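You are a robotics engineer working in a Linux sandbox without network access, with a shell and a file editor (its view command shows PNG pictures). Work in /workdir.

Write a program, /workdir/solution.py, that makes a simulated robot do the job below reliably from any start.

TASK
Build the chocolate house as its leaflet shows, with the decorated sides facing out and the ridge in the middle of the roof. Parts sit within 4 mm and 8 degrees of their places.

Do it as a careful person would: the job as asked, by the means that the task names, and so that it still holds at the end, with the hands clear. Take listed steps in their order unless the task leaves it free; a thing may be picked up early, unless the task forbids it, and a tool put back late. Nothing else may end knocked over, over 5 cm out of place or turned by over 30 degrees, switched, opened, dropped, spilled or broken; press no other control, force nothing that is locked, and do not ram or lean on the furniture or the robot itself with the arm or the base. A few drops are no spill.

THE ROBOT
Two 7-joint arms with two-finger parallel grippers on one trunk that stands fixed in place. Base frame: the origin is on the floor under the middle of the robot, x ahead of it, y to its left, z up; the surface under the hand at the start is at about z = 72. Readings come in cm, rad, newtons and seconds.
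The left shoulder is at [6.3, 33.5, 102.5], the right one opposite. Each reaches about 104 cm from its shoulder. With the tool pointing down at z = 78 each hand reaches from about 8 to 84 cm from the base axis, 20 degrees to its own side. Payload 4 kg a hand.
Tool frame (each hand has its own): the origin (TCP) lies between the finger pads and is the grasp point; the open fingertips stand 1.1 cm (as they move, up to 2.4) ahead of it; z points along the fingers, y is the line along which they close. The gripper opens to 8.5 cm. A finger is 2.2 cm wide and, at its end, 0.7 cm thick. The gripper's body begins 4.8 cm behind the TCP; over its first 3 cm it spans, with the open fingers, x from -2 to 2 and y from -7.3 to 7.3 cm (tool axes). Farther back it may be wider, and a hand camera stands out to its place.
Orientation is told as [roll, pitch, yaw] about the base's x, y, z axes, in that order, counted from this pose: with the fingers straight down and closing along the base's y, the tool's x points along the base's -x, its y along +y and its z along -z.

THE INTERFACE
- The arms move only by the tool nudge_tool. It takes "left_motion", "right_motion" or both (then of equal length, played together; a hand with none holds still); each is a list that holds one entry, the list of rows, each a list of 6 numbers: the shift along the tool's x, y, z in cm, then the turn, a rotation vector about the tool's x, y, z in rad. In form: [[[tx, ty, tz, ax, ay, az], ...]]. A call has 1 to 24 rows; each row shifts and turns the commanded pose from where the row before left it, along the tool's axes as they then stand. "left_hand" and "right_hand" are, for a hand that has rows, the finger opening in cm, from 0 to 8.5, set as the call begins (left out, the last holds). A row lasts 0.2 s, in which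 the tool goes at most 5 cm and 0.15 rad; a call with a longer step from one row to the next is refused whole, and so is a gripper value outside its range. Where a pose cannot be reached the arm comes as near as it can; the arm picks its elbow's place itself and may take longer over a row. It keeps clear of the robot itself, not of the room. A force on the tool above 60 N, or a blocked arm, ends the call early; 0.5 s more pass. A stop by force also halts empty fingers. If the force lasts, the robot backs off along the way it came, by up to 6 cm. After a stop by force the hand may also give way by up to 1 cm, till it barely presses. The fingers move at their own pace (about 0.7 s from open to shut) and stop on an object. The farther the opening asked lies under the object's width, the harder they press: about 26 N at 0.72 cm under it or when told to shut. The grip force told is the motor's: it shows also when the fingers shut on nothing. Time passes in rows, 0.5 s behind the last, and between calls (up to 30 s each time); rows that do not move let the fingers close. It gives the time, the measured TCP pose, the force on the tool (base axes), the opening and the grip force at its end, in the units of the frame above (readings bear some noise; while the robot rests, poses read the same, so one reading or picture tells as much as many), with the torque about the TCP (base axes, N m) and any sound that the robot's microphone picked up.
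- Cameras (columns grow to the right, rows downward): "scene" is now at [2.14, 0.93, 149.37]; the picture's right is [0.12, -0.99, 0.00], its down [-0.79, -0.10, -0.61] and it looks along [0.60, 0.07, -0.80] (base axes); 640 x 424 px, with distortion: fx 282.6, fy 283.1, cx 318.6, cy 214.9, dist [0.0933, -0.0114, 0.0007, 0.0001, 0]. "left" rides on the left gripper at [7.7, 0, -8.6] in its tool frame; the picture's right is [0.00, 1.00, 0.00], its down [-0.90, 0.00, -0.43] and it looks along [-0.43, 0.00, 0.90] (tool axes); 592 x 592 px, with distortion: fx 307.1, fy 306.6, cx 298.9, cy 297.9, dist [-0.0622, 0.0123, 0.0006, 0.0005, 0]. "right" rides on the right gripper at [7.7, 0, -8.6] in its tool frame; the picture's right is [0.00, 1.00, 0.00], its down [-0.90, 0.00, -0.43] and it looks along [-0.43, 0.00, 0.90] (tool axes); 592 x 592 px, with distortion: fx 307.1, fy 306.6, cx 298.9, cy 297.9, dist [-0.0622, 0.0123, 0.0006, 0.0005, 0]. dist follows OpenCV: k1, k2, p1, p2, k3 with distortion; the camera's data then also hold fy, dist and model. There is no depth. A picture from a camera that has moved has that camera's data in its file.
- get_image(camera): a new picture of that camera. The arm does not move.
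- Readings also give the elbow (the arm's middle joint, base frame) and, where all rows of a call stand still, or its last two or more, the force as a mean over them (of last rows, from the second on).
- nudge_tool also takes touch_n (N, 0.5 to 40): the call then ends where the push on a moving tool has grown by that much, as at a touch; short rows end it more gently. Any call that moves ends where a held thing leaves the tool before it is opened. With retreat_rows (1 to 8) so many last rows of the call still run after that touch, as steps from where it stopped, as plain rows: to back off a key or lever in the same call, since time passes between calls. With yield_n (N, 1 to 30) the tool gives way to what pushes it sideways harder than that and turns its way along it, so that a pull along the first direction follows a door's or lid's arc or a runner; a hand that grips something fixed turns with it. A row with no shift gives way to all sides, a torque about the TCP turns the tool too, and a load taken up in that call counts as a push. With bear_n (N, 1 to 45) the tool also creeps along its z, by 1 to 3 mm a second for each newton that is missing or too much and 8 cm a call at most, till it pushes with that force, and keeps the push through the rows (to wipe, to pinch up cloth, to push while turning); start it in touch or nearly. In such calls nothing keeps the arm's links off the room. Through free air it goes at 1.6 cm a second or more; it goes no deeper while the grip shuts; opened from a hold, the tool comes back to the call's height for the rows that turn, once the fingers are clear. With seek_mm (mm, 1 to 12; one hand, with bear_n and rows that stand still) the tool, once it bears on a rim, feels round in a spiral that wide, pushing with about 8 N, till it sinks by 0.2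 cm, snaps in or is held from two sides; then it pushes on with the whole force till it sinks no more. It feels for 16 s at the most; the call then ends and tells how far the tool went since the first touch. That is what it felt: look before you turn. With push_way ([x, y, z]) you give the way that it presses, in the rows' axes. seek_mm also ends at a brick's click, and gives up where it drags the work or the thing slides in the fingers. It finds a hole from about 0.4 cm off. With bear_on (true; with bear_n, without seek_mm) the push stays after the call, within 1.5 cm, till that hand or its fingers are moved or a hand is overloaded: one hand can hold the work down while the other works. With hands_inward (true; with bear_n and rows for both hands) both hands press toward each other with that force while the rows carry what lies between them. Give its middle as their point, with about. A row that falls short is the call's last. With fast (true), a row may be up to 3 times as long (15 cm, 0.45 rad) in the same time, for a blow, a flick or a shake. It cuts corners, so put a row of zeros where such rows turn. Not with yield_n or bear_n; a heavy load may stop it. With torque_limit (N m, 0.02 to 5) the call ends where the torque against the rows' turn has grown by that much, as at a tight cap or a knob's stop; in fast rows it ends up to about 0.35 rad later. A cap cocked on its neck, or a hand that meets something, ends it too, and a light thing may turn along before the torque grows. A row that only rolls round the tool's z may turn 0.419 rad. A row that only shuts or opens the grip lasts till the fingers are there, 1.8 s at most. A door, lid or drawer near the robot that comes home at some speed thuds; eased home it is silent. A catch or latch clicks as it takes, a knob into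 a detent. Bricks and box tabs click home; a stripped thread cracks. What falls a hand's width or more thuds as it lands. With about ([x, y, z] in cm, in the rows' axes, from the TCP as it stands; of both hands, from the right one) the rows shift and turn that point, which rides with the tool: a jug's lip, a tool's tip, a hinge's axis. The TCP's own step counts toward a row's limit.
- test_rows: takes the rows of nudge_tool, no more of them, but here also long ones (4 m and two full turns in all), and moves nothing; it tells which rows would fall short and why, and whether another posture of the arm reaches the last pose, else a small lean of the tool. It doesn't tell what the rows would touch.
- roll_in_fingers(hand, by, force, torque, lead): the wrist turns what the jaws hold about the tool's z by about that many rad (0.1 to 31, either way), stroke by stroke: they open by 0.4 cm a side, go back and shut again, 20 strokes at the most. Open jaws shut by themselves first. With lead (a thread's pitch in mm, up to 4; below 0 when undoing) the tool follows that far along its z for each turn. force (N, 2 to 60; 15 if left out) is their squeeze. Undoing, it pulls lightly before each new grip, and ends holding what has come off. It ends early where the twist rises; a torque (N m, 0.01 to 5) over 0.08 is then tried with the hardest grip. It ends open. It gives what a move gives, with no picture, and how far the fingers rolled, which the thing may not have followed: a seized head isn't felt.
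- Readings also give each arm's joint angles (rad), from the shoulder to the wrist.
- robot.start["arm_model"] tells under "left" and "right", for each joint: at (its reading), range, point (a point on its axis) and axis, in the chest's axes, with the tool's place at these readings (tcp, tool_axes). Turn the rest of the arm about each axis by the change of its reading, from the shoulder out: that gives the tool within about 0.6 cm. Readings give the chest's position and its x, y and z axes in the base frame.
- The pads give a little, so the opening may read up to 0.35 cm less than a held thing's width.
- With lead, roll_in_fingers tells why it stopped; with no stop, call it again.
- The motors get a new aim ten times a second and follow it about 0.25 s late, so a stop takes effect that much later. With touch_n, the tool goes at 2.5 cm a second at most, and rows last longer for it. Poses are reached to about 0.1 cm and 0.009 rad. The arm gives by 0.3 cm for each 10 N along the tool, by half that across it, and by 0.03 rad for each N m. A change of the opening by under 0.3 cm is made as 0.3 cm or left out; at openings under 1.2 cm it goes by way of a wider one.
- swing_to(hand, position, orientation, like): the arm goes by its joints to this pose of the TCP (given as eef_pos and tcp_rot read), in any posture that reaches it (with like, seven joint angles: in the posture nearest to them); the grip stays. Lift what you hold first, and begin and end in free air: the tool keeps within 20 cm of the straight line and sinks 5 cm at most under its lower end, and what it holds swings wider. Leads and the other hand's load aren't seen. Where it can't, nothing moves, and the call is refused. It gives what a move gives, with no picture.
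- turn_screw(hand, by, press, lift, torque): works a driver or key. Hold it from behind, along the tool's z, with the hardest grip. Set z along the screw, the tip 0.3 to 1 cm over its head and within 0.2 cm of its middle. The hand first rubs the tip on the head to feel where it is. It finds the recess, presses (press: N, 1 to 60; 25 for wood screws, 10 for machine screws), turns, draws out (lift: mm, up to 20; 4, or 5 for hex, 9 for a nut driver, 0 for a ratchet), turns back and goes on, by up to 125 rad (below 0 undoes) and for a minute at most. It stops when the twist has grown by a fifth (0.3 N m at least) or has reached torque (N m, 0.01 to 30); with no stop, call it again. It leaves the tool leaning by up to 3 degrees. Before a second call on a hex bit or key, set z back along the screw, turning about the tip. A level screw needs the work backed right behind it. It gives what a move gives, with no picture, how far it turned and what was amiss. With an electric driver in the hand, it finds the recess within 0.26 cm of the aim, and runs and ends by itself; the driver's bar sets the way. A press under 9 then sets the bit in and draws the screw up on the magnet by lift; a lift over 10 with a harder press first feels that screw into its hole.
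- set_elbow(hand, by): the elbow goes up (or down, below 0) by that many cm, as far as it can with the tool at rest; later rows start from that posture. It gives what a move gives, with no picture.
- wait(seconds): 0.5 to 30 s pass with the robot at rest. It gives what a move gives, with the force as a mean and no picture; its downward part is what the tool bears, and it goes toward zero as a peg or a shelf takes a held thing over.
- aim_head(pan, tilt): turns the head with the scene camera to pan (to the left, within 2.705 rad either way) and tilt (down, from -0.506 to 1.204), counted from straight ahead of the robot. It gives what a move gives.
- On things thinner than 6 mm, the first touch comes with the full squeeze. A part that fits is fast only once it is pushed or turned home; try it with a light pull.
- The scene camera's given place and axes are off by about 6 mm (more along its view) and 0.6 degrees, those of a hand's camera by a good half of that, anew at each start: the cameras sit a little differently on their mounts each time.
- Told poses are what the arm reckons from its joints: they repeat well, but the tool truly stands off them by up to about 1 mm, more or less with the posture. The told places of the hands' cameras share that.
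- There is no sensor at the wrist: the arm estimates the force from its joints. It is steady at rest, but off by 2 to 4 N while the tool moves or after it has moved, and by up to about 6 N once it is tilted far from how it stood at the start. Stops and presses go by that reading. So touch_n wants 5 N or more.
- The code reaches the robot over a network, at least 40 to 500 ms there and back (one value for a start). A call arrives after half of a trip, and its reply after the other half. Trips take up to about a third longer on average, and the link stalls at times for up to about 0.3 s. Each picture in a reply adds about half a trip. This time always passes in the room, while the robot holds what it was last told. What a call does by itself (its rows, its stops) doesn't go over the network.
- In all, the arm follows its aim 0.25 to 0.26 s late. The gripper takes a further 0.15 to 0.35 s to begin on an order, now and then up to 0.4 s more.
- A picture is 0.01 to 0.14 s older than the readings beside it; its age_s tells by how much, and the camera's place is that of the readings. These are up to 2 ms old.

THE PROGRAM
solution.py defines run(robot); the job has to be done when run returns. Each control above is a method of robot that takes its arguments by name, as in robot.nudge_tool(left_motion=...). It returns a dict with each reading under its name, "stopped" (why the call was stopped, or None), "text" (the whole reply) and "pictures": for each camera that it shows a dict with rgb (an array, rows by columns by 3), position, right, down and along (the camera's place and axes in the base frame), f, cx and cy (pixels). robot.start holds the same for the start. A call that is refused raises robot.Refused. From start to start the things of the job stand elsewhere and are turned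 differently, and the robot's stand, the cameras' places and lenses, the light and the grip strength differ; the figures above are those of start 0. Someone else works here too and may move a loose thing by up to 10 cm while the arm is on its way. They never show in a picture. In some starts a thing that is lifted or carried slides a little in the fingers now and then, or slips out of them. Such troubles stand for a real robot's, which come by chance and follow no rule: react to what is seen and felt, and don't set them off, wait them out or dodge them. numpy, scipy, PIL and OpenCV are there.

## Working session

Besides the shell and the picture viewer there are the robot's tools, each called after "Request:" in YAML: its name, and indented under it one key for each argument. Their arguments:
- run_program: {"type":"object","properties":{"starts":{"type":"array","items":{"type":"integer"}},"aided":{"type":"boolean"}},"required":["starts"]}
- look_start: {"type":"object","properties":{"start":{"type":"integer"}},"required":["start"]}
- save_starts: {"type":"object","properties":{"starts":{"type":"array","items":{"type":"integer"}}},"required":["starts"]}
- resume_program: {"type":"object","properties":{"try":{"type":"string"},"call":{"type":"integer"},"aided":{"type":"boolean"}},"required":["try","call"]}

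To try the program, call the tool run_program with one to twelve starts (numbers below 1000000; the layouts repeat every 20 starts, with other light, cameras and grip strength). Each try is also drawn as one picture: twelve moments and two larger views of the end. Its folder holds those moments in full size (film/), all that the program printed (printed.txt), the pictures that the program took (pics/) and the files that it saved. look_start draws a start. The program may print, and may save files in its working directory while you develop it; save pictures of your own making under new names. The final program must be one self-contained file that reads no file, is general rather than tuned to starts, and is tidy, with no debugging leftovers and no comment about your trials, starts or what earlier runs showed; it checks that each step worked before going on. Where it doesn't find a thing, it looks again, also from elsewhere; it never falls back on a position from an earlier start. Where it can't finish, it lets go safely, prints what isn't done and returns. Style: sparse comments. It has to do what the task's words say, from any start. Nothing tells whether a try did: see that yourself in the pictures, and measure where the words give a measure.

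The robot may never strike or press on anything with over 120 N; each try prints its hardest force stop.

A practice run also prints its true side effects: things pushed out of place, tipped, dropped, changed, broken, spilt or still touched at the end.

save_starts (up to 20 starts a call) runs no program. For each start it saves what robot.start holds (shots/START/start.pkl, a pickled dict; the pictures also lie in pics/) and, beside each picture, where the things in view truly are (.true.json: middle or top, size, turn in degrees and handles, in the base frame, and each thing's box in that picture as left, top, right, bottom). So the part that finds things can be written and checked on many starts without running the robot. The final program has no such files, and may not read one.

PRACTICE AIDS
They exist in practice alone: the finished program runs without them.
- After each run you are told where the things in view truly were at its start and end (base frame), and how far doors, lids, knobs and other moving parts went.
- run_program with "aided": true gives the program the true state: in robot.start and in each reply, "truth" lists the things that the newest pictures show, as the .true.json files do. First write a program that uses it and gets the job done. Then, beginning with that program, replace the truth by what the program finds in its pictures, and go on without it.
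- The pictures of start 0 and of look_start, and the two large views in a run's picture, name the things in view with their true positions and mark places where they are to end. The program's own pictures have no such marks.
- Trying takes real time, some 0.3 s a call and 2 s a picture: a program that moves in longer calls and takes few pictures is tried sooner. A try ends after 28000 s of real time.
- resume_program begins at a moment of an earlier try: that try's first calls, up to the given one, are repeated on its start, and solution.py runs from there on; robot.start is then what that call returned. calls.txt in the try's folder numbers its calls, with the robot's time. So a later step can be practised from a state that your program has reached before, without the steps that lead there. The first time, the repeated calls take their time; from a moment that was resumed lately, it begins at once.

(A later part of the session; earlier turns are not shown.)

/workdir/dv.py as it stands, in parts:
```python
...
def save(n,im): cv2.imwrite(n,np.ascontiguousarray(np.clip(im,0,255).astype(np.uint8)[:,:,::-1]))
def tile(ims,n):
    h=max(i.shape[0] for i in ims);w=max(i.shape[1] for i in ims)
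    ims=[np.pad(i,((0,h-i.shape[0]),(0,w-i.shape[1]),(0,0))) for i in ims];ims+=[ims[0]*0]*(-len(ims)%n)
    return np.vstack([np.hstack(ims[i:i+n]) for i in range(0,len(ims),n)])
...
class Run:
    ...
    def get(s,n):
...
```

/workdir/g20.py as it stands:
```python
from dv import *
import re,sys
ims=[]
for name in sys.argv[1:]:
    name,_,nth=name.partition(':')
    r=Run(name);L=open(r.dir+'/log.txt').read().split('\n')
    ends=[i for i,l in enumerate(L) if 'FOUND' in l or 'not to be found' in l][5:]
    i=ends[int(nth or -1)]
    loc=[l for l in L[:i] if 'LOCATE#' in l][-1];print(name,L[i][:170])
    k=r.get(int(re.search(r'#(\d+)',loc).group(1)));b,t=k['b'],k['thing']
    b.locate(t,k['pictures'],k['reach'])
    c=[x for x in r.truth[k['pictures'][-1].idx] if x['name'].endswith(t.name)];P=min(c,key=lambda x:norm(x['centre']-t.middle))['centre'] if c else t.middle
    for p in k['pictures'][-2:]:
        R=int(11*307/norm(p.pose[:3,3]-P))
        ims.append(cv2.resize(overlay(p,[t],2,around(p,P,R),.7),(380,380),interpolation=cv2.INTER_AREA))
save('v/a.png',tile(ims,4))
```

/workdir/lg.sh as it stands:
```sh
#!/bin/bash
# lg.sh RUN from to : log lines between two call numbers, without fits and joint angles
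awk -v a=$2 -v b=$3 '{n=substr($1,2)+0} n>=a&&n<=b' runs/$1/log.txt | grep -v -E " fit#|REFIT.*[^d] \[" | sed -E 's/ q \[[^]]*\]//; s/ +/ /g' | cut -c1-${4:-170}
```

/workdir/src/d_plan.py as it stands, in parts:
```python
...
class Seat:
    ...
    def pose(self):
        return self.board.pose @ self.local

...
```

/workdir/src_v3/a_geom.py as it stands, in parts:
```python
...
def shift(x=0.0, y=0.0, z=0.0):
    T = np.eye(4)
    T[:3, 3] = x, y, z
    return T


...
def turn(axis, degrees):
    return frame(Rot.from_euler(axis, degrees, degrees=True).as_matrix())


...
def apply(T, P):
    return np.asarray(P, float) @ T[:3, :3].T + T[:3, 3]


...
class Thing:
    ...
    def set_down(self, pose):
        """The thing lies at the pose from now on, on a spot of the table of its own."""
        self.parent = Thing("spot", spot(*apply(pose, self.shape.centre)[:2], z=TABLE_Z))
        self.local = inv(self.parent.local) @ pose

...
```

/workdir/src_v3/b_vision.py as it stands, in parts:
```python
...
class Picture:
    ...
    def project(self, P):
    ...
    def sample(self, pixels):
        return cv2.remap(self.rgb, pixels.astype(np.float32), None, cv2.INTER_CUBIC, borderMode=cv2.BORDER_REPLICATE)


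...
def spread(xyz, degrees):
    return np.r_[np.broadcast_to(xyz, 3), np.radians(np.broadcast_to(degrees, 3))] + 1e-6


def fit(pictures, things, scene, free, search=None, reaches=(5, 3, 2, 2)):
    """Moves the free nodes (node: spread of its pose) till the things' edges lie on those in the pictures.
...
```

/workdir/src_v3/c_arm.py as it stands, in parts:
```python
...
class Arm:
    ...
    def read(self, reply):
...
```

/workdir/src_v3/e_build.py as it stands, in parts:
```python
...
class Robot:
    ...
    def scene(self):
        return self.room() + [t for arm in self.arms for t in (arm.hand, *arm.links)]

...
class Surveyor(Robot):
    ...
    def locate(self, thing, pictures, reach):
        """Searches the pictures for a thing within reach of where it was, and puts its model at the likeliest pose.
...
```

Request:
run_program:
  starts: [28,29,30,31,32,33,34,35]
  aided: true

```text
start 28: the program ran to its end; ended at 1288 s after 518 calls; force stops 0; side effects: none; picture: runs/013_start28/film.png
truly, at the start (base frame, cm): chocolate house base middle [58.3, -4.3, 72.8], turned -90.0 degrees; chocolate gable middle [68.3, -30.6, 78.0], turned -99.0 degrees; chocolate gable middle [61.4, -29.5, 78.0], turned -99.0 degrees; chocolate wall middle [54.5, -28.5, 75.6], turned -99.0 degrees; chocolate wall middle [47.6, -27.5, 75.6], turned -99.0 degrees; chocolate door middle [52.7, 20.4, 75.3], turned -84.0 degrees; chocolate tree middle [45.7, 19.3, 76.4], turned -84.0 degrees; chocolate tree middle [41.2, 26.6, 76.4], turned -84.0 degrees; chocolate fence middle [51.9, 28.4, 74.7], turned -84.0 degrees; chocolate fence middle [46.7, 27.9, 74.7], turned -84.0 degrees; chocolate roof slab middle [64.8, 26.5, 76.2], turned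 -84.0 degrees; chocolate roof slab middle [58.3, 25.9, 76.2], turned -84.0 degrees; chocolate ridge middle [40.9, 8.3, 74.2], turned -168.0 degrees; wall holder middle [57.9, -29.0, 72.8], turned -99.0 degrees; roof holder middle [53.6, 25.4, 72.8], turned -84.0 degrees; wide stock bag middle [52.0, 56.0, 76.0], turned 86.0 degrees
truly, at the end (base frame, cm): chocolate house base middle [58.2, -4.3, 72.8], turned -89.0 degrees; chocolate gable middle [55.5, -4.4, 78.0], turned -89.0 degrees; chocolate wall middle [60.2, -0.1, 75.6], turned -179.0 degrees; chocolate door middle [54.4, -4.3, 75.3], turned -90.0 degrees; chocolate tree middle [55.8, -12.5, 76.4], turned -179.0 degrees; chocolate tree middle [55.5, 3.9, 76.4], turned -179.0 degrees; chocolate fence middle [51.4, -9.6, 74.7], turned -89.0 degrees; chocolate fence middle [51.2, 0.8, 74.7], turned 91.0 degrees; chocolate roof slab middle [60.3, -6.9, 80.7], turned 1.0 degrees; chocolate roof slab middle [60.3, -1.7, 80.7], turned -179.0 degrees; chocolate ridge middle [60.1, -4.3, 84.8], turned -89.0 degrees; wide stock bag middle [52.0, 56.0, 76.0], turned 86.0 degrees; roof holder middle [53.6, 25.4, 72.8], turned -84.0 degrees; green tea sachet middle [50.5, 71.9, 72.3], turned 111.0 degrees; wall holder middle [57.9, -29.0, 72.8], turned -98.0 degrees; tub lid middle [47.0, 80.5, 77.4], turned 127.0 degrees
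[127] DROP gable; [174] put: the left hand touched something
.[315] DROP tree; [399] DROP fence; [495] check_seated: the roof slab does not sit right
[507] advance: there is no grip for the roof slab
...........Not finished: there is no grip for the roof slab. Not in place: roof slab.
DEV built 11 calls 517 pics 174 sim 1287s real 2438s cpu 547s

start 29: the program ran to its end; ended at 964 s after 409 calls; force stops 0; side effects: none; picture: runs/013_start29/film.png
truly, at the start (base frame, cm): chocolate house base middle [46.1, 6.9, 72.8], turned 86.0 degrees; chocolate gable middle [52.3, -14.2, 78.0], turned -62.0 degrees; chocolate gable middle [46.1, -17.5, 78.0], turned -62.0 degrees; chocolate wall middle [39.9, -20.8, 75.6], turned -62.0 degrees; chocolate wall middle [33.7, -24.1, 75.6], turned -62.0 degrees; chocolate door middle [40.6, 27.6, 75.3], turned -85.0 degrees; chocolate tree middle [33.6, 26.6, 76.4], turned -85.0 degrees; chocolate tree middle [29.2, 33.9, 76.4], turned -85.0 degrees; chocolate fence middle [39.9, 35.6, 74.7], turned -85.0 degrees; chocolate fence middle [34.7, 35.1, 74.7], turned -85.0 degrees; chocolate roof slab middle [52.8, 33.6, 76.2], turned -85.0 degrees; chocolate roof slab middle [46.3, 33.0, 76.2], turned -85.0 degrees; chocolate ridge middle [27.8, 6.4, 74.2], turned -31.0 degrees; wall holder middle [43.0, -19.1, 72.8], turned -62.0 degrees; roof holder middle [41.6, 32.5, 72.8], turned -85.0 degrees; chocolate house leaflet middle [71.7, 30.0, 85.3], turned -83.0 degrees
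truly, at the end (base frame, cm): chocolate house base middle [46.1, 6.9, 72.8], turned 86.0 degrees; chocolate gable middle [39.4, 7.4, 78.0], turned -94.0 degrees; chocolate wall middle [44.3, 11.3, 75.6], turned 176.0 degrees; chocolate wall middle [43.8, 2.9, 75.6], turned -4.0 degrees; chocolate tree middle [35.6, 50.4, 73.5], turned 135.0 degrees; chocolate tree middle [29.2, 33.9, 76.4], turned -85.0 degrees; chocolate fence middle [40.1, 35.6, 74.7], turned -85.0 degrees; chocolate fence middle [34.5, 35.1, 74.7], turned -85.0 degrees; chocolate roof slab middle [44.2, 9.6, 80.7], turned 176.0 degrees; chocolate roof slab middle [43.8, 4.5, 80.7], turned -4.0 degrees; chocolate ridge middle [44.1, 7.1, 84.8], turned 86.0 degrees; wide stock bag middle [36.9, 66.0, 75.9]; roof holder middle [41.6, 32.5, 72.8], turned -85.0 degrees; wall holder middle [43.0, -19.2, 72.8], turned -62.0 degrees
[178] DROP roof slab; [297] DROP tree; [320] take: the left hand touched something
...........Not finished: the left hand touched something. Not in place: tree, tree, fence, fence.
DEV built 8 calls 409 pics 126 sim 964s real 1760s cpu 190s

start 30: the program ran to its end; ended at 646 s after 245 calls; force stops 0; side effects: none; picture: runs/013_start30/film.png
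truly, at the start (base frame, cm): chocolate house base middle [58.9, 9.2, 72.8], turned -105.0 degrees; chocolate gable middle [63.9, -15.0, 78.0], turned -96.0 degrees; chocolate gable middle [57.0, -14.2, 78.0], turned -96.0 degrees; chocolate wall middle [50.0, -13.5, 75.6], turned -96.0 degrees; chocolate wall middle [43.0, -12.7, 75.6], turned -96.0 degrees; chocolate door middle [54.7, 27.5, 75.3], turned -89.0 degrees; chocolate tree middle [47.6, 27.0, 76.4], turned -89.0 degrees; chocolate tree middle [43.7, 34.6, 76.4], turned -89.0 degrees; chocolate fence middle [54.5, 35.5, 74.7], turned -89.0 degrees; chocolate fence middle [49.3, 35.4, 74.7], turned -89.0 degrees; chocolate roof slab middle [67.2, 32.6, 76.2], turned -89.0 degrees; chocolate roof slab middle [60.7, 32.5, 76.2], turned -89.0 degrees; chocolate ridge middle [41.6, 14.5, 74.2], turned -16.0 degrees; roof holder middle [56.0, 32.4, 72.8], turned -89.0 degrees; wide stock bag middle [52.0, 66.0, 76.0], turned 86.0 degrees; wall holder middle [53.5, -13.9, 72.8], turned -96.0 degrees
truly, at the end (base frame, cm): chocolate house base middle [58.9, 9.2, 72.8], turned -105.0 degrees; chocolate gable middle [56.3, 9.9, 78.0], turned -105.0 degrees; chocolate gable middle [65.4, 7.5, 78.0], turned -105.0 degrees; chocolate wall middle [61.9, 12.8, 75.6], turned 165.0 degrees; chocolate wall middle [59.7, 4.7, 75.6], turned -15.0 degrees; chocolate door middle [55.2, 10.2, 75.3], turned -105.0 degrees; chocolate tree middle [47.6, 27.0, 76.4], turned -89.0 degrees; chocolate tree middle [43.7, 34.6, 76.4], turned -89.0 degrees; chocolate fence middle [54.5, 35.5, 74.7], turned -89.0 degrees; chocolate fence middle [49.3, 35.4, 74.7], turned -89.0 degrees; chocolate roof slab middle [72.1, 17.7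, 73.2], turned -29.0 degrees; chocolate roof slab middle [60.7, 32.5, 76.2], turned -89.0 degrees; chocolate ridge middle [41.6, 14.5, 74.2], turned -16.0 degrees; wide stock bag middle [52.0, 66.0, 76.0], turned 86.0 degrees; roof holder middle [56.0, 32.4, 72.8], turned -89.0 degrees
[123] DROP gable; [220] DROP roof slab; [235] advance: there is no grip for the roof slab
...........Not finished: there is no grip for the roof slab. Not in place: roof slab, roof slab, ridge, tree, tree, fence, fence.
DEV built 5 calls 245 pics 83 sim 646s real 1228s cpu 182s

start 31: the program ran to its end; ended at 1218 s after 550 calls; force stops 0; side effects: none; picture: runs/013_start31/film.png
truly, at the start (base frame, cm): chocolate house base middle [46.9, 7.8, 72.8], turned -102.0 degrees; chocolate gable middle [51.8, -18.2, 78.0], turned -87.0 degrees; chocolate gable middle [44.8, -18.6, 78.0], turned -87.0 degrees; chocolate wall middle [37.8, -18.9, 75.6], turned -87.0 degrees; chocolate wall middle [30.8, -19.2, 75.6], turned -87.0 degrees; chocolate door middle [41.8, 28.6, 75.3], turned -85.0 degrees; chocolate tree middle [34.8, 27.6, 76.4], turned -85.0 degrees; chocolate tree middle [30.5, 35.0, 76.4], turned -85.0 degrees; chocolate fence middle [41.2, 36.6, 74.7], turned -85.0 degrees; chocolate fence middle [36.0, 36.2, 74.7], turned -85.0 degrees; chocolate roof slab middle [54.0, 34.4, 76.2], turned -85.0 degrees; chocolate roof slab middle [47.6, 33.9, 76.2], turned -85.0 degrees; chocolate ridge middle [27.0, 13.9, 74.2], turned -172.0 degrees; roof holder middle [42.8, 33.5, 72.8], turned -85.0 degrees; wall holder middle [41.3, -18.7, 72.8], turned -87.0 degrees; chocolate house leaflet middle [72.7, 31.2, 85.3], turned -81.0 degrees
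truly, at the end (base frame, cm): chocolate house base middle [46.9, 7.8, 72.8], turned -102.0 degrees; chocolate gable middle [44.2, 8.4, 78.0], turned -102.0 degrees; chocolate gable middle [53.4, 6.3, 78.0], turned 78.0 degrees; chocolate wall middle [47.9, 3.3, 75.6], turned -12.0 degrees; chocolate door middle [43.1, 8.6, 75.3], turned -102.0 degrees; chocolate tree middle [42.6, 0.3, 76.4], turned 77.0 degrees; chocolate tree middle [46.1, 16.3, 76.4], turned -12.0 degrees; chocolate fence middle [39.0, 4.2, 74.7], turned 78.0 degrees; chocolate fence middle [41.3, 14.3, 74.7], turned -103.0 degrees; chocolate roof slab middle [49.4, 9.9, 80.7], turned 168.0 degrees; chocolate roof slab middle [48.2, 4.8, 80.7], turned -12.0 degrees; chocolate ridge middle [48.8, 7.3, 84.8], turned -102.0 degrees; wide stock bag middle [37.0, 66.0, 76.0], turned 86.0 degrees; roof holder middle [42.8, 33.5, 72.8], turned -85.0 degrees; wall holder middle [41.3, -18.7, 72.8], turned -87.0 degrees
[162] DROP door; [350] DROP tree; [464] DROP fence; DEV built 12 calls 550 pics 188 sim 1218s real 2162s cpu 294s

start 32: the program ran to its end; ended at 880 s after 406 calls; force stops 0; side effects: none; picture: runs/013_start32/film.png
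truly, at the start (base frame, cm): chocolate house base middle [60.2, 3.8, 72.8], turned -103.0 degrees; chocolate gable middle [65.1, -18.4, 78.0], turned -77.0 degrees; chocolate gable middle [58.2, -20.0, 78.0], turned -77.0 degrees; chocolate wall middle [51.4, -21.6, 75.6], turned -77.0 degrees; chocolate wall middle [44.6, -23.2, 75.6], turned -77.0 degrees; chocolate door middle [53.1, 23.6, 75.3], turned -83.0 degrees; chocolate tree middle [46.1, 22.3, 76.4], turned -83.0 degrees; chocolate tree middle [41.4, 29.4, 76.4], turned -83.0 degrees; chocolate fence middle [52.1, 31.5, 74.7], turned -83.0 degrees; chocolate fence middle [46.9, 30.8, 74.7], turned -83.0 degrees; chocolate roof slab middle [65.0, 30.0, 76.2], turned -83.0 degrees; chocolate roof slab middle [58.6, 29.1, 76.2], turned -83.0 degrees; chocolate ridge middle [43.7, 4.3, 74.2], turned 7.0 degrees; wall holder middle [54.8, -20.8, 72.8], turned -77.0 degrees; roof holder middle [53.9, 28.5, 72.8], turned -83.0 degrees; wide stock bag middle [52.0, 61.0, 76.0], turned 86.0 degrees
truly, at the end (base frame, cm): chocolate house base middle [60.2, 3.8, 72.8], turned -103.0 degrees; chocolate gable middle [66.8, 2.3, 78.0], turned 77.0 degrees; chocolate gable middle [57.6, 4.4, 78.0], turned -103.0 degrees; chocolate wall middle [61.3, -0.7, 75.6], turned -13.0 degrees; chocolate door middle [56.5, 4.7, 75.3], turned -103.0 degrees; chocolate tree middle [55.9, -3.6, 76.4], turned -103.0 degrees; chocolate tree middle [59.5, 12.4, 76.4], turned -13.0 degrees; chocolate fence middle [52.4, 0.3, 74.7], turned -103.0 degrees; chocolate fence middle [54.7, 10.4, 74.7], turned -103.0 degrees; chocolate roof slab middle [62.7, 6.2, 81.0], turned 167.0 degrees; chocolate roof slab middle [61.4,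 0.5, 81.0], turned 167.0 degrees; chocolate ridge middle [62.1, 3.4, 84.8], turned -103.0 degrees; wide stock bag middle [52.0, 61.0, 76.0], turned 86.0 degrees; roof holder middle [53.9, 28.5, 72.8], turned -83.0 degrees
[47] slid wall [0.01 0.02 0.57] [0.  0.1 0. ]
[176] DROP roof slab; [228] DROP roof slab; .[256] slid roof slab [-0.2  -0.02  0.48] [-0.   3.6 -0. ]
DEV built 12 calls 406 pics 146 sim 880s real 1620s cpu 191s

start 33: the program ran to its end; ended at 1427 s after 545 calls; force stops 0; side effects: none; picture: runs/013_start33/film.png
truly, at the start (base frame, cm): chocolate house base middle [51.5, -3.0, 72.8], turned -89.0 degrees; chocolate gable middle [67.3, -34.9, 78.0], turned -107.0 degrees; chocolate gable middle [60.6, -32.9, 78.0], turned -107.0 degrees; chocolate wall middle [53.9, -30.9, 75.6], turned -107.0 degrees; chocolate wall middle [47.2, -28.9, 75.6], turned -107.0 degrees; chocolate door middle [49.2, 15.7, 75.3], turned -76.0 degrees; chocolate tree middle [42.4, 13.6, 76.4], turned -76.0 degrees; chocolate tree middle [36.9, 20.1, 76.4], turned -76.0 degrees; chocolate fence middle [47.2, 23.5, 74.7], turned -76.0 degrees; chocolate fence middle [42.2, 22.2, 74.7], turned -76.0 degrees; chocolate roof slab middle [60.3, 23.5, 76.2], turned -76.0 degrees; chocolate roof slab middle [54.0, 21.9, 76.2], turned -76.0 degrees; chocolate ridge middle [38.0, -0.4, 74.2], turned 176.0 degrees; wall holder middle [57.3, -31.9, 72.8], turned -107.0 degrees; roof holder middle [49.4, 20.7, 72.8], turned -76.0 degrees; chocolate house leaflet middle [77.1, 19.9, 85.3], turned -89.0 degrees
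truly, at the end (base frame, cm): chocolate house base middle [51.5, -3.0, 72.8], turned -89.0 degrees; chocolate gable middle [48.8, -3.1, 78.0], turned -89.0 degrees; chocolate gable middle [58.1, -2.9, 78.0], turned 91.0 degrees; chocolate wall middle [53.5, -7.2, 75.6], turned 1.0 degrees; chocolate door middle [47.6, -3.1, 75.3], turned -89.0 degrees; chocolate tree middle [49.0, -11.3, 76.4], turned -89.0 degrees; chocolate tree middle [48.7, 5.1, 76.4], turned 1.0 degrees; chocolate fence middle [44.5, 2.1, 74.7], turned 91.0 degrees; chocolate fence middle [44.6, -8.4, 74.7], turned -89.0 degrees; chocolate roof slab middle [53.5, -5.6, 80.7], turned 1.0 degrees; chocolate roof slab middle [53.4, -0.4, 80.7], turned 1.0 degrees; chocolate ridge middle [53.9, -3.0, 84.8], turned -89.0 degrees; wide stock bag middle [47.0, 51.0, 76.0], turned 86.0 degrees; green tea sachet middle [45.5, 66.9, 72.3], turned 111.0 degrees; tub lid middle [42.0, 75.5, 77.4], turned 127.0 degrees; wall holder middle [57.3, -31.9, 72.8], turned -107.0 degrees
[99] DROP gable; [236] DROP roof slab; [417] DROP fence; [434] take: the fence is not where it was
[499] check_seated: the roof slab does not sit right
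[543] find: the tree is not to be found
Not finished: the tree is not to be found. Not in place: roof slab, ridge, tree.
DEV built 9 calls 545 pics 184 sim 1427s real 2532s cpu 498s

start 34: the program ran to its end; ended at 623 s after 256 calls; force stops 0; side effects: none; picture: runs/013_start34/film.png
truly, at the start (base frame, cm): chocolate house base middle [58.4, -5.9, 72.8], turned 115.0 degrees; chocolate gable middle [72.8, -29.8, 78.0], turned -73.0 degrees; chocolate gable middle [66.1, -31.9, 78.0], turned -73.0 degrees; chocolate wall middle [59.4, -34.0, 75.6], turned -73.0 degrees; chocolate wall middle [52.8, -36.1, 75.6], turned -73.0 degrees; chocolate door middle [57.5, 14.3, 75.3], turned -86.0 degrees; chocolate tree middle [50.4, 13.5, 76.4], turned -86.0 degrees; chocolate tree middle [46.2, 20.9, 76.4], turned -86.0 degrees; chocolate fence middle [56.9, 22.3, 74.7], turned -86.0 degrees; chocolate fence middle [51.8, 22.0, 74.7], turned -86.0 degrees; chocolate roof slab middle [69.8, 20.0, 76.2], turned -86.0 degrees; chocolate roof slab middle [63.3, 19.5, 76.2], turned -86.0 degrees; chocolate ridge middle [40.5, -2.2, 74.2], turned 4.0 degrees; wall holder middle [62.8, -32.9, 72.8], turned -73.0 degrees; roof holder middle [58.6, 19.2, 72.8], turned -86.0 degrees; wide stock bag middle [52.0, 51.0, 76.0], turned 86.0 degrees
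truly, at the end (base frame, cm): chocolate house base middle [58.4, -5.9, 72.8], turned 115.0 degrees; chocolate gable middle [60.8, -4.7, 78.0], turned 116.0 degrees; chocolate gable middle [52.3, -8.7, 78.0], turned -65.0 degrees; chocolate wall middle [58.4, -10.6, 75.6], turned 26.0 degrees; chocolate wall middle [54.8, -3.0, 75.6], turned -154.0 degrees; chocolate door middle [61.8, -4.3, 75.4], turned 116.0 degrees; chocolate tree middle [50.4, 13.5, 76.4], turned -86.0 degrees; chocolate tree middle [46.2, 20.9, 76.4], turned -86.0 degrees; chocolate fence middle [56.9, 22.3, 74.7], turned -86.0 degrees; chocolate fence middle [51.8, 22.0, 74.7], turned -86.0 degrees; chocolate roof slab middle [73.9, 16.6, 73.7], turned -87.0 degrees; chocolate roof slab middle [63.3, 19.5, 76.2], turned -86.0 degrees; chocolate ridge middle [40.5, -2.2, 74.2], turned 4.0 degrees; wide stock bag middle [52.0, 51.0, 76.0], turned 86.0 degrees; green tea sachet middle [50.6, 66.9, 72.3], turned 111.0 degrees; tub lid middle [47.1, 75.5, 77.4], turned 127.0 degrees
[151] DROP door; [231] DROP roof slab; [245] advance: there is no grip for the roof slab
...........Not finished: there is no grip for the roof slab. Not in place: roof slab, roof slab, ridge, tree, tree, fence, fence.
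DEV built 5 calls 255 pics 89 sim 622s real 1115s cpu 143s

start 35: the program ran to its end; ended at 1216 s after 557 calls; force stops 0; side effects: none; picture: runs/013_start35/film.png
truly, at the start (base frame, cm): chocolate house base middle [62.5, -4.3, 72.8], turned 5.0 degrees; chocolate gable middle [80.4, -29.0, 78.0], turned -89.0 degrees; chocolate gable middle [73.4, -29.1, 78.0], turned -89.0 degrees; chocolate wall middle [66.4, -29.2, 75.6], turned -89.0 degrees; chocolate wall middle [59.4, -29.3, 75.6], turned -89.0 degrees; chocolate door middle [59.9, 14.9, 75.3], turned -80.0 degrees; chocolate tree middle [53.0, 13.3, 76.4], turned -80.0 degrees; chocolate tree middle [47.9, 20.2, 76.4], turned -80.0 degrees; chocolate fence middle [58.5, 22.8, 74.7], turned -80.0 degrees; chocolate fence middle [53.3, 21.9, 74.7], turned -80.0 degrees; chocolate roof slab middle [71.5, 21.9, 76.2], turned -80.0 degrees; chocolate roof slab middle [65.1, 20.8, 76.2], turned -80.0 degrees; chocolate ridge middle [44.0, -20.2, 74.2], turned -178.0 degrees; roof holder middle [60.4, 19.9, 72.8], turned -80.0 degrees; wall holder middle [69.9, -29.2, 72.8], turned -89.0 degrees; wide stock bag middle [57.0, 51.0, 76.0], turned 86.0 degrees
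truly, at the end (base frame, cm): chocolate house base middle [62.5, -4.3, 72.8], turned 5.0 degrees; chocolate gable middle [62.7, -7.0, 78.0], turned 4.0 degrees; chocolate gable middle [62.0, 2.4, 78.0], turned -175.0 degrees; chocolate wall middle [58.1, -2.6, 75.6], turned -86.0 degrees; chocolate wall middle [66.5, -1.9, 75.6], turned 95.0 degrees; chocolate tree middle [70.9, -6.3, 76.4], turned 95.0 degrees; chocolate tree middle [54.6, -7.6, 76.4], turned 92.0 degrees; chocolate fence middle [57.9, -11.6, 74.7], turned -176.0 degrees; chocolate fence middle [68.3, -10.8, 74.7], turned 4.0 degrees; chocolate roof slab middle [64.9, -2.1, 80.7], turned 95.0 degrees; chocolate roof slab middle [59.8, -2.5, 80.7], turned -85.0 degrees; chocolate ridge middle [62.3, -2.2, 84.8], turned 5.0 degrees; wide stock bag middle [57.0, 51.0, 76.0], turned 86.0 degrees; tub lid middle [52.0, 75.5, 77.4], turned 127.0 degrees; green tea sachet middle [55.5, 66.9, 72.3], turned 111.0 degrees; food tub middle [52.0, 75.5, 74.6], turned 127.0 degrees
[71] DROP wall; [178] DROP door; [363] DROP tree; [364] travel: the left arm met something
[368] slid tree [-0.67  0.04  2.63] [ 0.  -3.1 -0. ]
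[410] slid tree [-0.01  0.01  0.23] [ 0.   4.2 -0. ]
[437] put: the tree does not go in
DEV built 12 calls 557 pics 196 sim 1216s real 2241s cpu 286s
```

```bash
cd /workdir && python3 g20.py 013_start32:0 013_start32:1 013_start33:1 013_start30:1 013_start34:1 013_start29:0 2>&1 | cut -c1-220
```

```text
013_start32 [189 400s] FOUND roof slab [63.87 17.55 74.09] [-0.02 -0.02 -1.  ] [ 0.84  0.54 -0.03] TRUE off [-0.03  0.05 -0.11] yaw -57.0/-57 tilt 90/91
013_start32 [242 538s] FOUND roof slab [56.09 22.43 73.72] [ 0.  0. -1.] [-0.91 -0.42 -0.  ] TRUE off [-0.01  0.03 -0.38] yaw -66.0/115 tilt 90/90
013_start33 [251 546s] FOUND roof slab [55.23 17.22 77.1 ] [ 0.99 -0.13 -0.01] [-0.01 -0.01 -1.  ] TRUE off [ 0.13 -0.08  0.1 ] yaw -97.0/82 tilt 0/179
013_start30 [235 569s] FOUND roof slab [72.04 17.58 73.07] [-0.15 -0.28 -0.95] [-0.45 -0.83  0.32] TRUE off [-0.06 -0.12 -0.13] yaw -29.0/152 tilt 109/72
013_start34 [245 587s] FOUND roof slab [73.85 16.63 73.54] [-0.48 -0.03 -0.88] [-0.88 -0.04  0.48] TRUE off [-0.05  0.03 -0.16] yaw -87.0/93 tilt 118/61
013_start29 [192 424s] FOUND roof slab [50.69 15.92 74.28] [-0.01 -0.02  1.  ] [-0.33 -0.95 -0.02] TRUE off [-0.01  0.02  0.08] yaw -19.0/-19 tilt 90/91
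```

View /workdir/v/a.png

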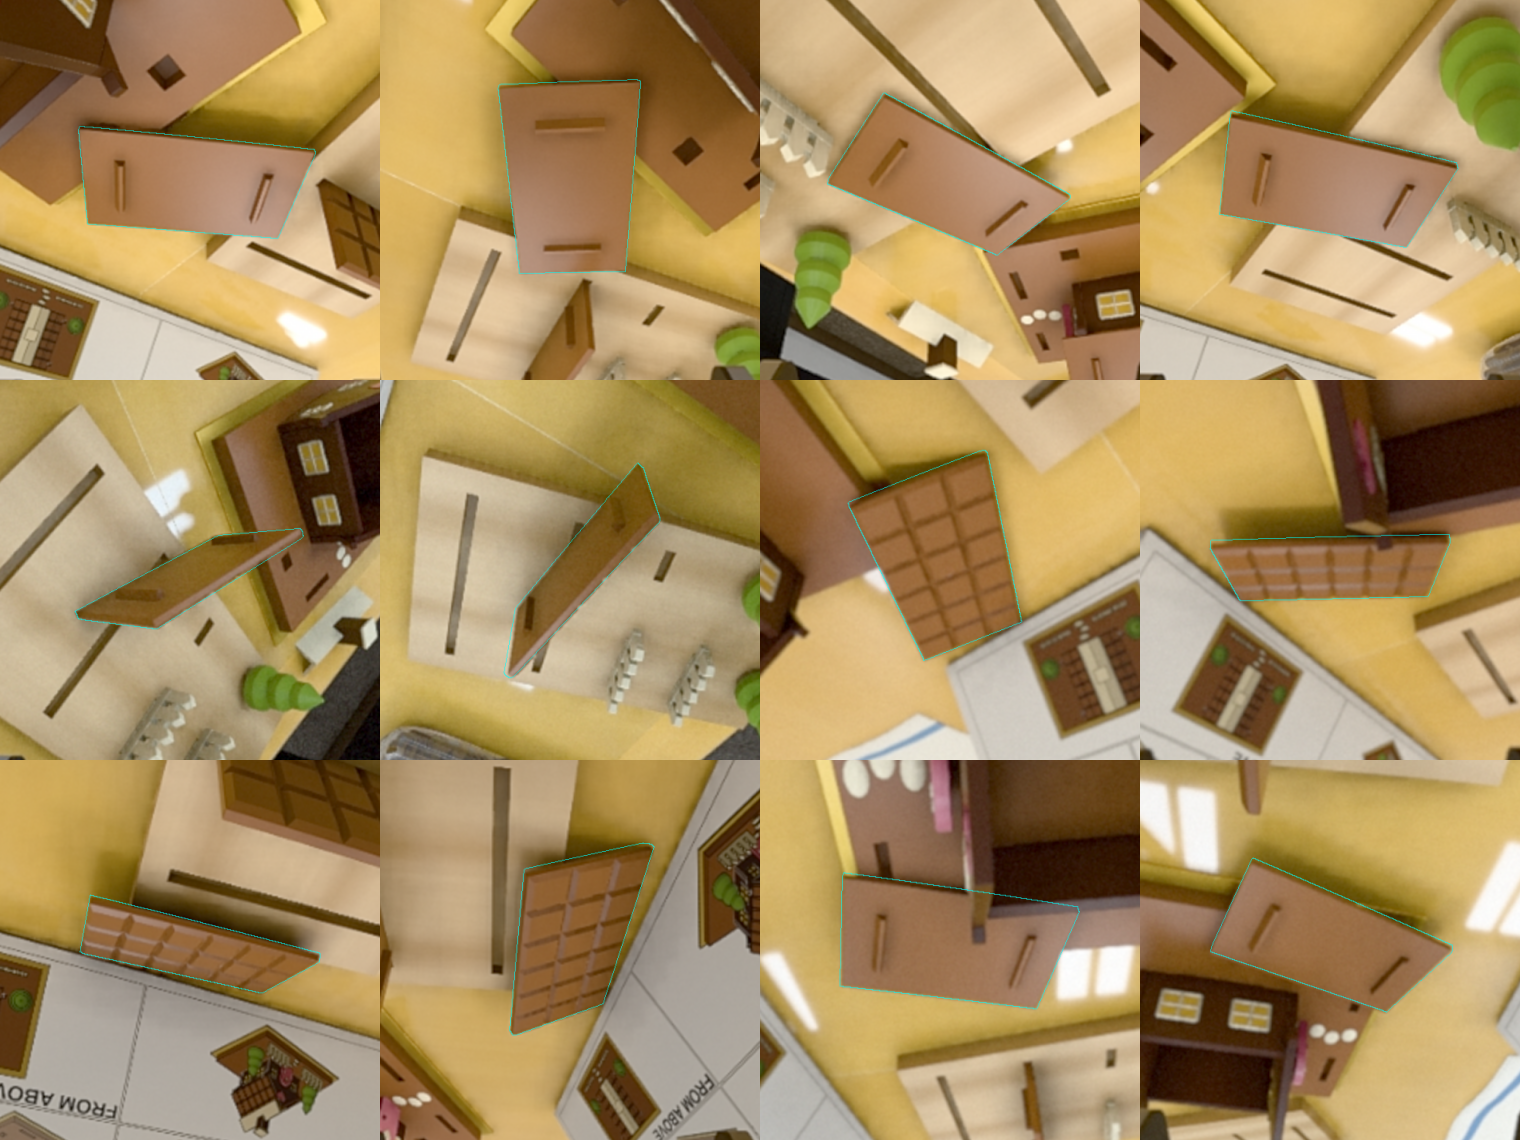

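```bash
cd /workdir && cat > g23.py <<'EOF'
from dv import *
import re,sys
def fallen(name,nth):
    r=Run(name);L=open(r.dir+'/log.txt').read().split('\n')
    ends=[i for i,l in enumerate(L) if 'FOUND' in l or 'not to be found' in l][5:]
    loc=[l for l in L[:ends[nth]] if 'LOCATE#' in l][-1]
    k=r.get(int(re.search(r'#(\d+)',loc).group(1)));return r,k['b'],k['thing'],k['pictures'],k['reach']
if __name__=='__main__':
  ims=[]
  # (run, nth, flip that gives the true pose)
  for name,nth,ax in (('013_start32',0,'x'),('013_start29',0,''),('013_start30',1,'y'),('013_start34',1,'y')):
    r,b,t,pics,reach=fallen(name,nth);b.locate(t,pics,reach);M=shift(0,0,2.65)
    if ax: t.set_down(t.pose@M@turn(ax,180)@inv(M))
    t.lost=False;print(fit(pics,[t],b.scene(),{t:spread(.2,3)}),t.pose[:3,1],t.pose[:3,2],t.middle)
    for p in pics:
        s=np.sign(apply(inv(t.pose),p.pose[:3,3])[1]);x,z=np.meshgrid(np.arange(-6.5,6.5,.026),np.arange(6.6,-1.3,-.026))
        im=(np.clip(p.sample(p.project(apply(t.pose,np.stack([x,0*x+.3*s,z],-1)))),0,255)/255)**.7*255
        for zz in range(-1,7): im[int((6.6-zz)/.026),:12]=(0,255,255)
        for xx in range(-6,7): im[:10,int((6.5+xx)/.026)]=(0,255,255)
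        ims.append(im)
  save('v/a.png',tile(ims,3))
EOF
python3 g23.py
```

```text
{<dv.Thing object at 0x7f4fb6eaff50>: (np.int64(333), np.int64(394))} [0.01 0.02 1.  ] [-0.84 -0.54  0.02] [63.88 17.57 74.31]
{<dv.Thing object at 0x7f4fafe72f50>: (np.int64(274), np.int64(400))} [-0.01 -0.02  1.  ] [-0.33 -0.95 -0.02] [50.69 15.92 74.18]
{<dv.Thing object at 0x7f4fb7282650>: (np.int64(291), np.int64(442))} [-0.15 -0.28 -0.95] [ 0.45  0.83 -0.32] [72.05 17.58 73.07]
{<dv.Thing object at 0x7f4fb63f3450>: (np.int64(342), np.int64(421))} [-0.46 -0.03 -0.89] [ 0.88  0.04 -0.46] [73.81 16.64 73.57]
```

View /workdir/v/a.png

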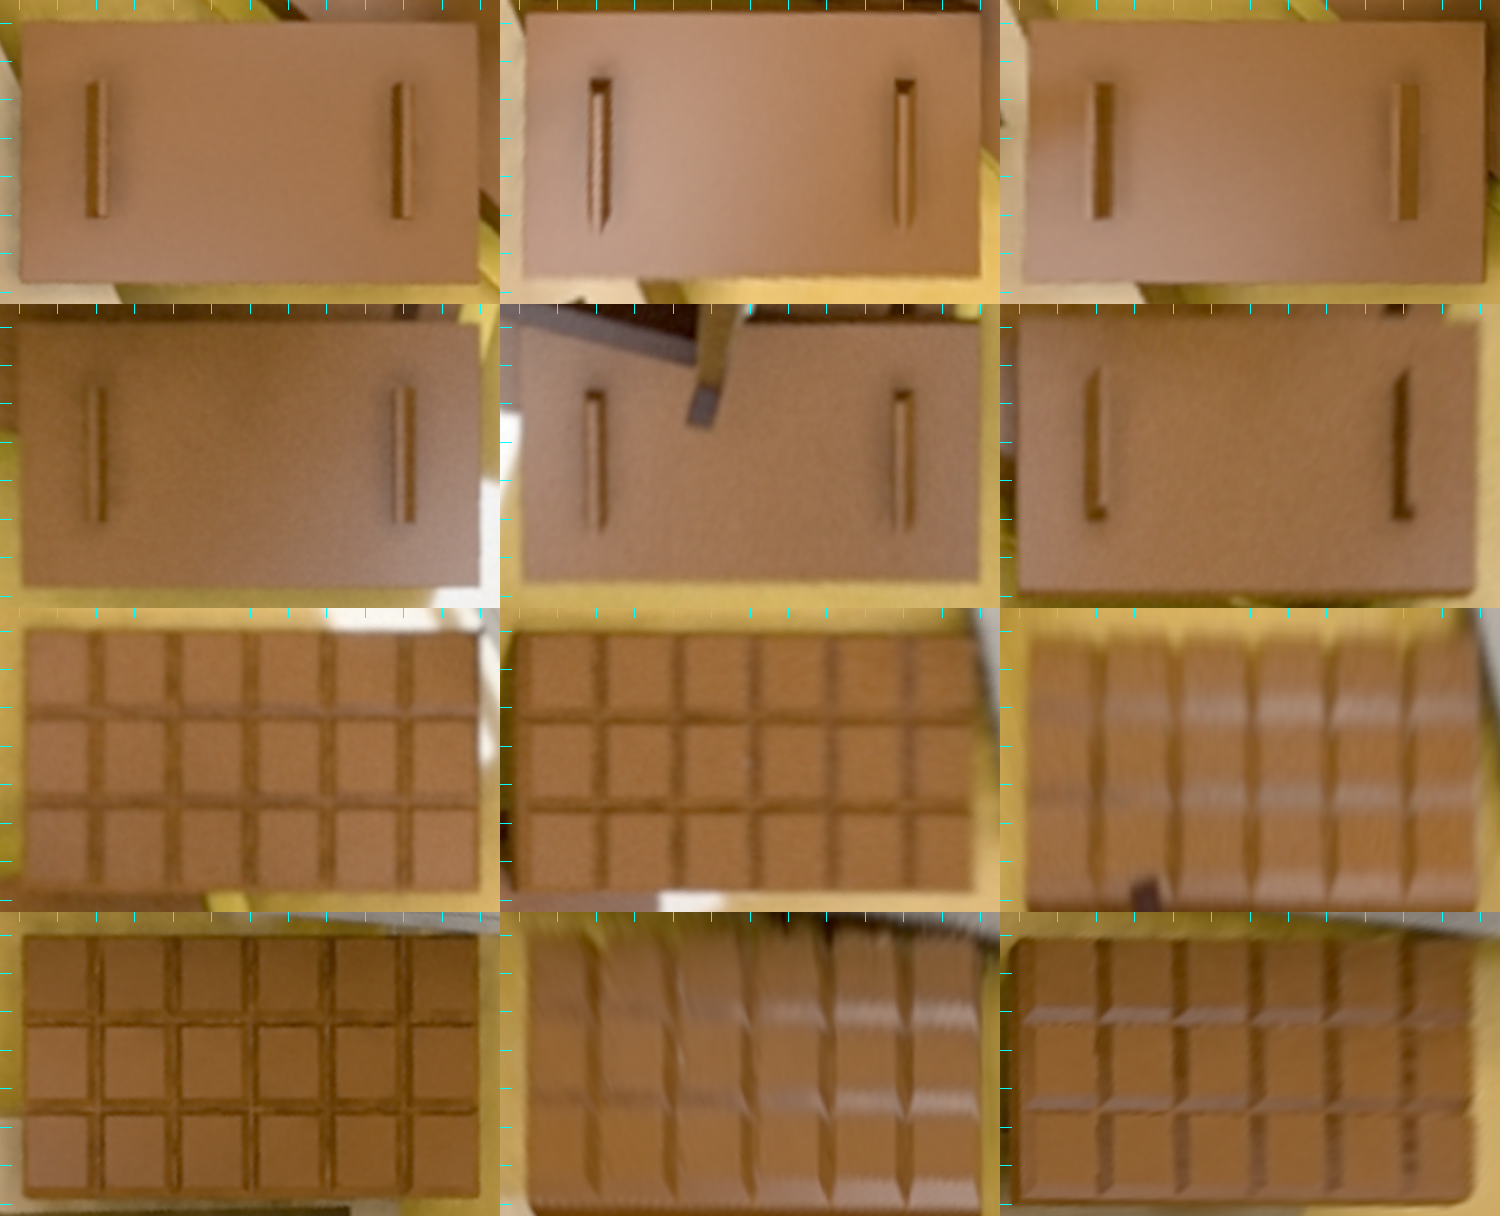

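```bash
cd /workdir && echo "--28"; ./lg.sh 013_start28 160 182 210; ./lg.sh 013_start28 486 497 200; echo "--29"; ./lg.sh 013_start29 312 321 220; echo "--35"; ./lg.sh 013_start35 355 369 220
```

```text
--28
[161 341s] HOLD#296 [0. 0. 0.03] [-0. 0.2 -0. ] TRUE off [-0.02 0.03 -0.15] yaw -148.0/-148 tilt 40/39
[162 344s] nudge l 10 [46.89 2.64 94.74] d [ 1.03 -2.3 -3.06] err [-0.03 -0.04 0.04] 0.4 w 2.04 F [-0.6, 1.0, 0.6] 
[163 346s] nudge l 4 [46.9 2.62 94.74] d [0. 0. 0.] err [ 0.01 -0.02 0. ] 0.1 w 0.6 F [-0.8, 0.9, 0.5] 
[164 348s] nudge r 4 [50.28 -4.43 87.49] d [0. 0. 0.] err [ 0. -0.01 0. ] 0.5 w 7.48 F [-1.0, 1.4, -1.4] 
[165 350s] nudge r 6 [52.06 -7.01 88.85] d [ 1.83 -2.61 1.44] err [-0.05 0.03 -0.08] 0.2 w 7.48 F [-1.3, 1.2, -2.6] 
[165 350s] PUT#304 gable base [ 0. -2.7 0. ] FACE 0.00
[165 350s] travel#305 left [51.69 -5.63 86.74]
[166 351s] nudge l 2 [43.55 1.4 94.73] d [-3.28 -1.21 0. ] err [-0.07 -0.02 0.01] 0.0 w 0.6 F [-0.3, 1.6, -0.6] 
[167 356s] nudge l 19 [41.13 3.5 89.24] d [-2.49 2.08 -5.49] err [0.07 0.02 0. ] 0.2 w 0.6 F [1.7, -0.5, -0.9] 
[168 361s] nudge l 24 [49.85 -3.98 87.08] d [ 8.74 -7.55 -2.07] err [-0.02 0.07 -0.09] 0.2 w 0.6 F [1.7, -0.2, 0.1] 
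[169 363s] nudge l 5 [51.59 -5.62 86.67] d [ 1.82 -1.57 -0.43] err [-0.08 -0.07 0.02] 0.7 w 0.6 F [-2.0, 1.8, -0.7] 
[169 363s] watch 2.2s False [ 55.74 -10.49 99.35]
[169 363s] POSTED False
[172 366s] HOLD#309 [ 0.01 -0.01 -0. ] [-0. 0.3 0. ] TRUE off [-0.01 -0.04 -0.03] yaw -90.0/-89 tilt 0/1
[173 369s] nudge l 11 [52. -5.68 86.41] d [ 4. 1.16 -2.81] err [-3.59 -1.22 2.55] 0.5 w 0.6 F [-1.0, -0.5, -0.8] stopped in row 4 (left hand): the force on the tool changed by as much as was asked (hand on the 
[174 370s] nudge l 1 [51.55 -5.4 86.62] d [-0.41 0.06 0.26] err [-0.04 0.22 -0.05] 0.7 w 0.6 F [0.0, -0.3, -1.1] 
[174 370s] TROUBLE in put the left hand touched something
[174 370s] CHOOSE#317 0.0s
[174 370s] PUT#318 gable base [ 0. -2.7 0. ] FACE 0.02
[174 370s] travel#319 left [52.23 -2.32 86.66]
[175 372s] nudge l 5 [45.37 -0.28 89.23] d [-6.09 5.19 2.5 ] err [-0.09 -0.07 0.11] 0.2 w 0.6 F [1.6, 1.0, -0.7] 
[176 374s] nudge l 5 [45.99 2.67 86.64] d [ 0.53 2.86 -2.57] err [ 0.09 0.09 -0.02] 0.3 w 0.6 F [1.8, 0.2, -1.6] 
[177 377s] nudge l 16 [52.36 -2.36 86.61] d [ 6.24 -4.99 0.02] err [ 0.13 -0.04 -0.05] 0.3 w 0.6 F [0.9, 0.5, -1.2] 
[177 377s] watch 4.8s False [ 56.07 -10.51 99.1 ]
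[177 377s] POSTED False
[180 381s] HOLD#323 [ 0.02 -0.01 0.01] [-0. -0.6 -0. ] TRUE off [ 0.02 -0.01 -0.1 ] yaw -89.0/-89 tilt 0/0
[181 384s] nudge l 11 [53.03 -2.97 86.14] d [ 3.26 -2.04 -2.75] err [-2.59 1.43 2.28] 0.7 w 0.6 F [1.2, 0.0, -0.1] stopped in row 5 (left hand): the force on the tool changed by as much as was asked (hand on th
[182 385s] nudge l 3 [52.34 -2.32 86.57] d [-0.67 0.61 0.47] err [-0.02 0.04 -0.04] 0.4 w 0.6 F [1.5, -0.4, -1.7] 
[182 385s] TROUBLE in put the left hand touched something
[182 385s] CHOOSE#331 0.0s
[182 385s] PUT#332 gable base [ 0. -2.7 0. ] FACE 0.03
[182 385s] travel#333 left [52.25 -2.26 86.66]
[486 1064s] nudge l 3 [48.41 2.88 82.33] d [-2.84 2.05 2.5 ] err [-0.01 0. 0.06] 0.2 w 7.6 F [2.1, -0.7, 0.6] 
[487 1069s] nudge l 24 [46.5 35.8 94.15] d [-1.96 32.94 11.87] err [ 0.05 -0.02 -0.05] 0.2 w 7.6 F [0.9, -1.1, -0.4] 
[488 1073s] nudge l 17 [ 37.17 47.89 104.64] d [-9.37 12.02 10.56] err [ 0.04 0.07 -0.07] 0.2 w 7.6 F [0.8, -1.4, -0.4] 
[489 1074s] nudge r 1 [ 43.35 -13.06 93.57] d [0. 0. 0.] err [-0. -0. 0.01] 0.1 w 8.52 F [-2.5, -0.2, -1.4] 
[490 1080s] nudge r 24 [ 37.11 -47.83 104.82] d [ -6.24 -34.8 11.15] err [-0. 0.03 0.1 ] 0.3 w 8.52 F [-1.2, -0.7, -1.7] 
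[490 1080s] travel#833 right [ 50.97 -10.44 87.91]
[491 1087s] nudge r 18 [ 50.84 -10.5 87.77] d [ 13.86 37.39 -16.91] err [-0.13 -0.06 -0.14] 0.6 w 8.52 F [-2.4, -1.1, -1.2] 
[491 1087s] watch 8.2s True [52.86 -8.76 99.06]
[492 1087s] travel#835 right [51.82 6.95 93.76]
[493 1090s] nudge r 4 [54.08 -9.4 92.73] d [3.31 1.14 5. ] err [-0.07 -0.04 -0.04] 0.1 w 8.52 F [-3.3, -1.2, -0.9] 
[494 1094s] nudge r 13 [51.84 6.98 93.81] d [-2.26 16.35 1.03] err [0.02 0.03 0.05] 0.5 w 8.52 F [-1.3, -2.5, 0.0] 
[494 1094s] watch 8.5s True [46.3 16.56 97.29]
[495 1094s] SEATED#838
[495 1094s] TROUBLE in check_seated the roof slab does not sit right
[496 1107s] nudge r 1 [51.85 6.95 93.79] d [-0. 0. 0.] err [ 0.01 -0.03 -0.02] 0.1 w 8.52 F [-1.6, -2.4, -0.1] 
[497 1113s] nudge r 24 [ 39.46 -46.64 104.82] d [-12.71 -53.69 10.82] err [0.32 0.1 0.21] 0.4 w 8.52 F [-0.6, -1.1, -1.1] 
--29
[312 703s] LOCATE#529 6.4s tree 0.78 [35.55 50.39 73.45] [-0.49 0.2 -0.85] TRUE off [-0.05 -0.01 -0.05] yaw 135.0/-45 tilt 100/100
[312 703s] FOUND tree [35.55 50.39 73.55] [-0.63 0.62 0.47] [ 0.62 0.77 -0.17] TRUE off [-0.05 -0.01 0.05] yaw 135.0/159 tilt 100/100
[312 703s] CHOOSE#549 4.9s
[312 703s] TAKE#550 tree left cost 5.1 lean 0 at [33.78 48.21 74.04] grip [-1.18 0.6 2.52] [ 0.63 -0.32 -0.71] [0.45 0.89 0. ] -> [-0.08 1.06 -0.09 1.46 -0.62 1.17 -0.6 ]
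[312 703s] travel#551 left [37.35 52.49 84.91]
[313 721s] nudge l 24 [36.9 52.23 88.04] d [ 1.53 -0.72 -2.97] err [ 0. 0. -0.04] 0.3 w 4.93 F [-0.9, 0.1, 0.5] 
[314 725s] nudge l 16 [37.33 52.49 84.88] d [ 0.46 0.26 -3.17] err [-0.03 -0. 0.01] 0.3 w 4.93 F [0.0, -1.0, 0.2] 
[315 728s] swing l [37.31 52.48 84.91] w 4.93 F [-0.9, -0.9, -0.9] 
[315 728s] travel#552 right [54.55 3.46 88.53]
[316 735s] nudge r 23 [54.49 3.58 88.7 ] d [ 17.39 51.36 -16.19] err [-0.06 0.12 0.17] 0.1 w 8.47 F [0.5, 0.5, -1.7] 
[316 735s] watch 8.8s True [63.31 3.26 96.22]
[316 735s] POSTED True
[318 737s] nudge l 2 [37.33 52.49 80.94] d [ 0. 0.03 -4. ] err [ 0.03 -0.02 0.02] 0.3 w 4.93 F [-2.3, -0.4, 0.1] 
[319 739s] nudge l 9 [37.35 52.56 79.48] d [-0.03 0.05 -4.01] err [0.05 0.02 2.55] 0.3 w 4.93 F [0.5, -1.0, 2.2] stopped in row 6 (left hand): the force on the tool changed by as much as was asked; the commanded pose now
[320 740s] nudge l 3 [37.33 52.45 80.85] d [-0.02 -0.07 1.46] err [ 0. -0.04 -0.09] 0.5 w 4.93 F [-1.5, 0.8, -3.3] 
[320 740s] TROUBLE in take the left hand touched something
[320 740s] REVIEW
[321 741s] nudge l 1 [37.33 52.45 80.83] d [ 0. 0. -0.] err [-0. -0. -0.02] 0.1 w 4.93 F [-1.5, 0.9, -3.3] 
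--35
[356 811s] nudge l 2 [48.19 20.4 84.09] d [ 0.03 -0.06 -3.99] err [0.01 0. 0.01] 0.2 w 4.92 F [0.5, 0.1, 1.9] 
[357 815s] nudge l 16 [48.22 20.36 76.57] d [ 0.04 -0.06 -7.5 ] err [-0.01 0.02 -0.02] 0.6 w 4.92 F [1.3, 0.1, 1.2] 
[358 815s] LOCATE#596 1.8s roof holder 0.18 [62.86 22.63 72.8 ] [-0.95 -0.33 0. ] TRUE off [2.46 2.73 0. ] yaw -80.0/109 tilt 0/0
[359 819s] nudge l 4 [48.24 20.26 76.62] d [0. 0. 0.] err [ 0.02 -0.1 0.05] 0.5 w 3.52 F [1.4, 0.0, 0.6] 
[360 820s] nudge l 3 [48.21 20.28 78.13] d [-0. -0. 1.5] err [-0.03 0.02 0.01] 0.0 w 3.52 F [1.1, 1.2, 0.0] 
[360 820s] PUT#600 tree base [-8.2 -2.6 0. ] FACE 0.64
[360 820s] travel#601 left [51.17 -5.43 80.7 ]
[361 822s] nudge l 4 [42.1 15.2 78.1] d [-6.13 -5.14 0. ] err [ 0.02 0.06 -0.03] 0.1 w 3.52 F [0.9, 0.6, 1.4] 
[364 828s] nudge l 24 [45.53 10.51 78.42] d [ 6.12 -9.88 0.83] err [-2.69 5.19 -0.51] 48.8 w 2.76 F [0.9, 0.6, 1.5] DEV DROP
[364 828s] TROUBLE in travel the left arm met something
[364 828s] CHOOSE#602 0.0s
[364 828s] PUT#603 tree base [-8.2 -2.6 0. ] FACE 0.64
[364 828s] travel#604 left [51.17 -5.43 80.7 ]
[365 832s] nudge l 19 [48.49 -3.14 80.69] d [ 2.99 -13.66 2.28] err [-0.03 0.01 -0.01] 0.5 w 2.76 F [0.8, 1.9, -0.2] 
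[366 835s] nudge l 8 [51.22 -5.45 80.65] d [ 2.68 -2.29 0.01] err [ 0.05 -0.02 -0.05] 0.2 w 2.76 F [-0.4, -0.1, 0.8] 
[366 835s] watch 1.8s True [ 39.01 -33.91 90.58]
[366 835s] POSTED True
[368 835s] HOLD#608 SLID [-0.67 0.04 2.63] [ 0. -3.1 -0. ] TRUE off [ 0.09 0.07 -0.08] yaw 110.0/94 tilt 4/3
[369 842s] nudge l 9 [53.45 -7.81 80.41] d [ 2.31 -2.36 -0.21] err [-0.08 0. -0.03] 0.2 w 2.76 F [0.8, 0.6, 2.1] 
```

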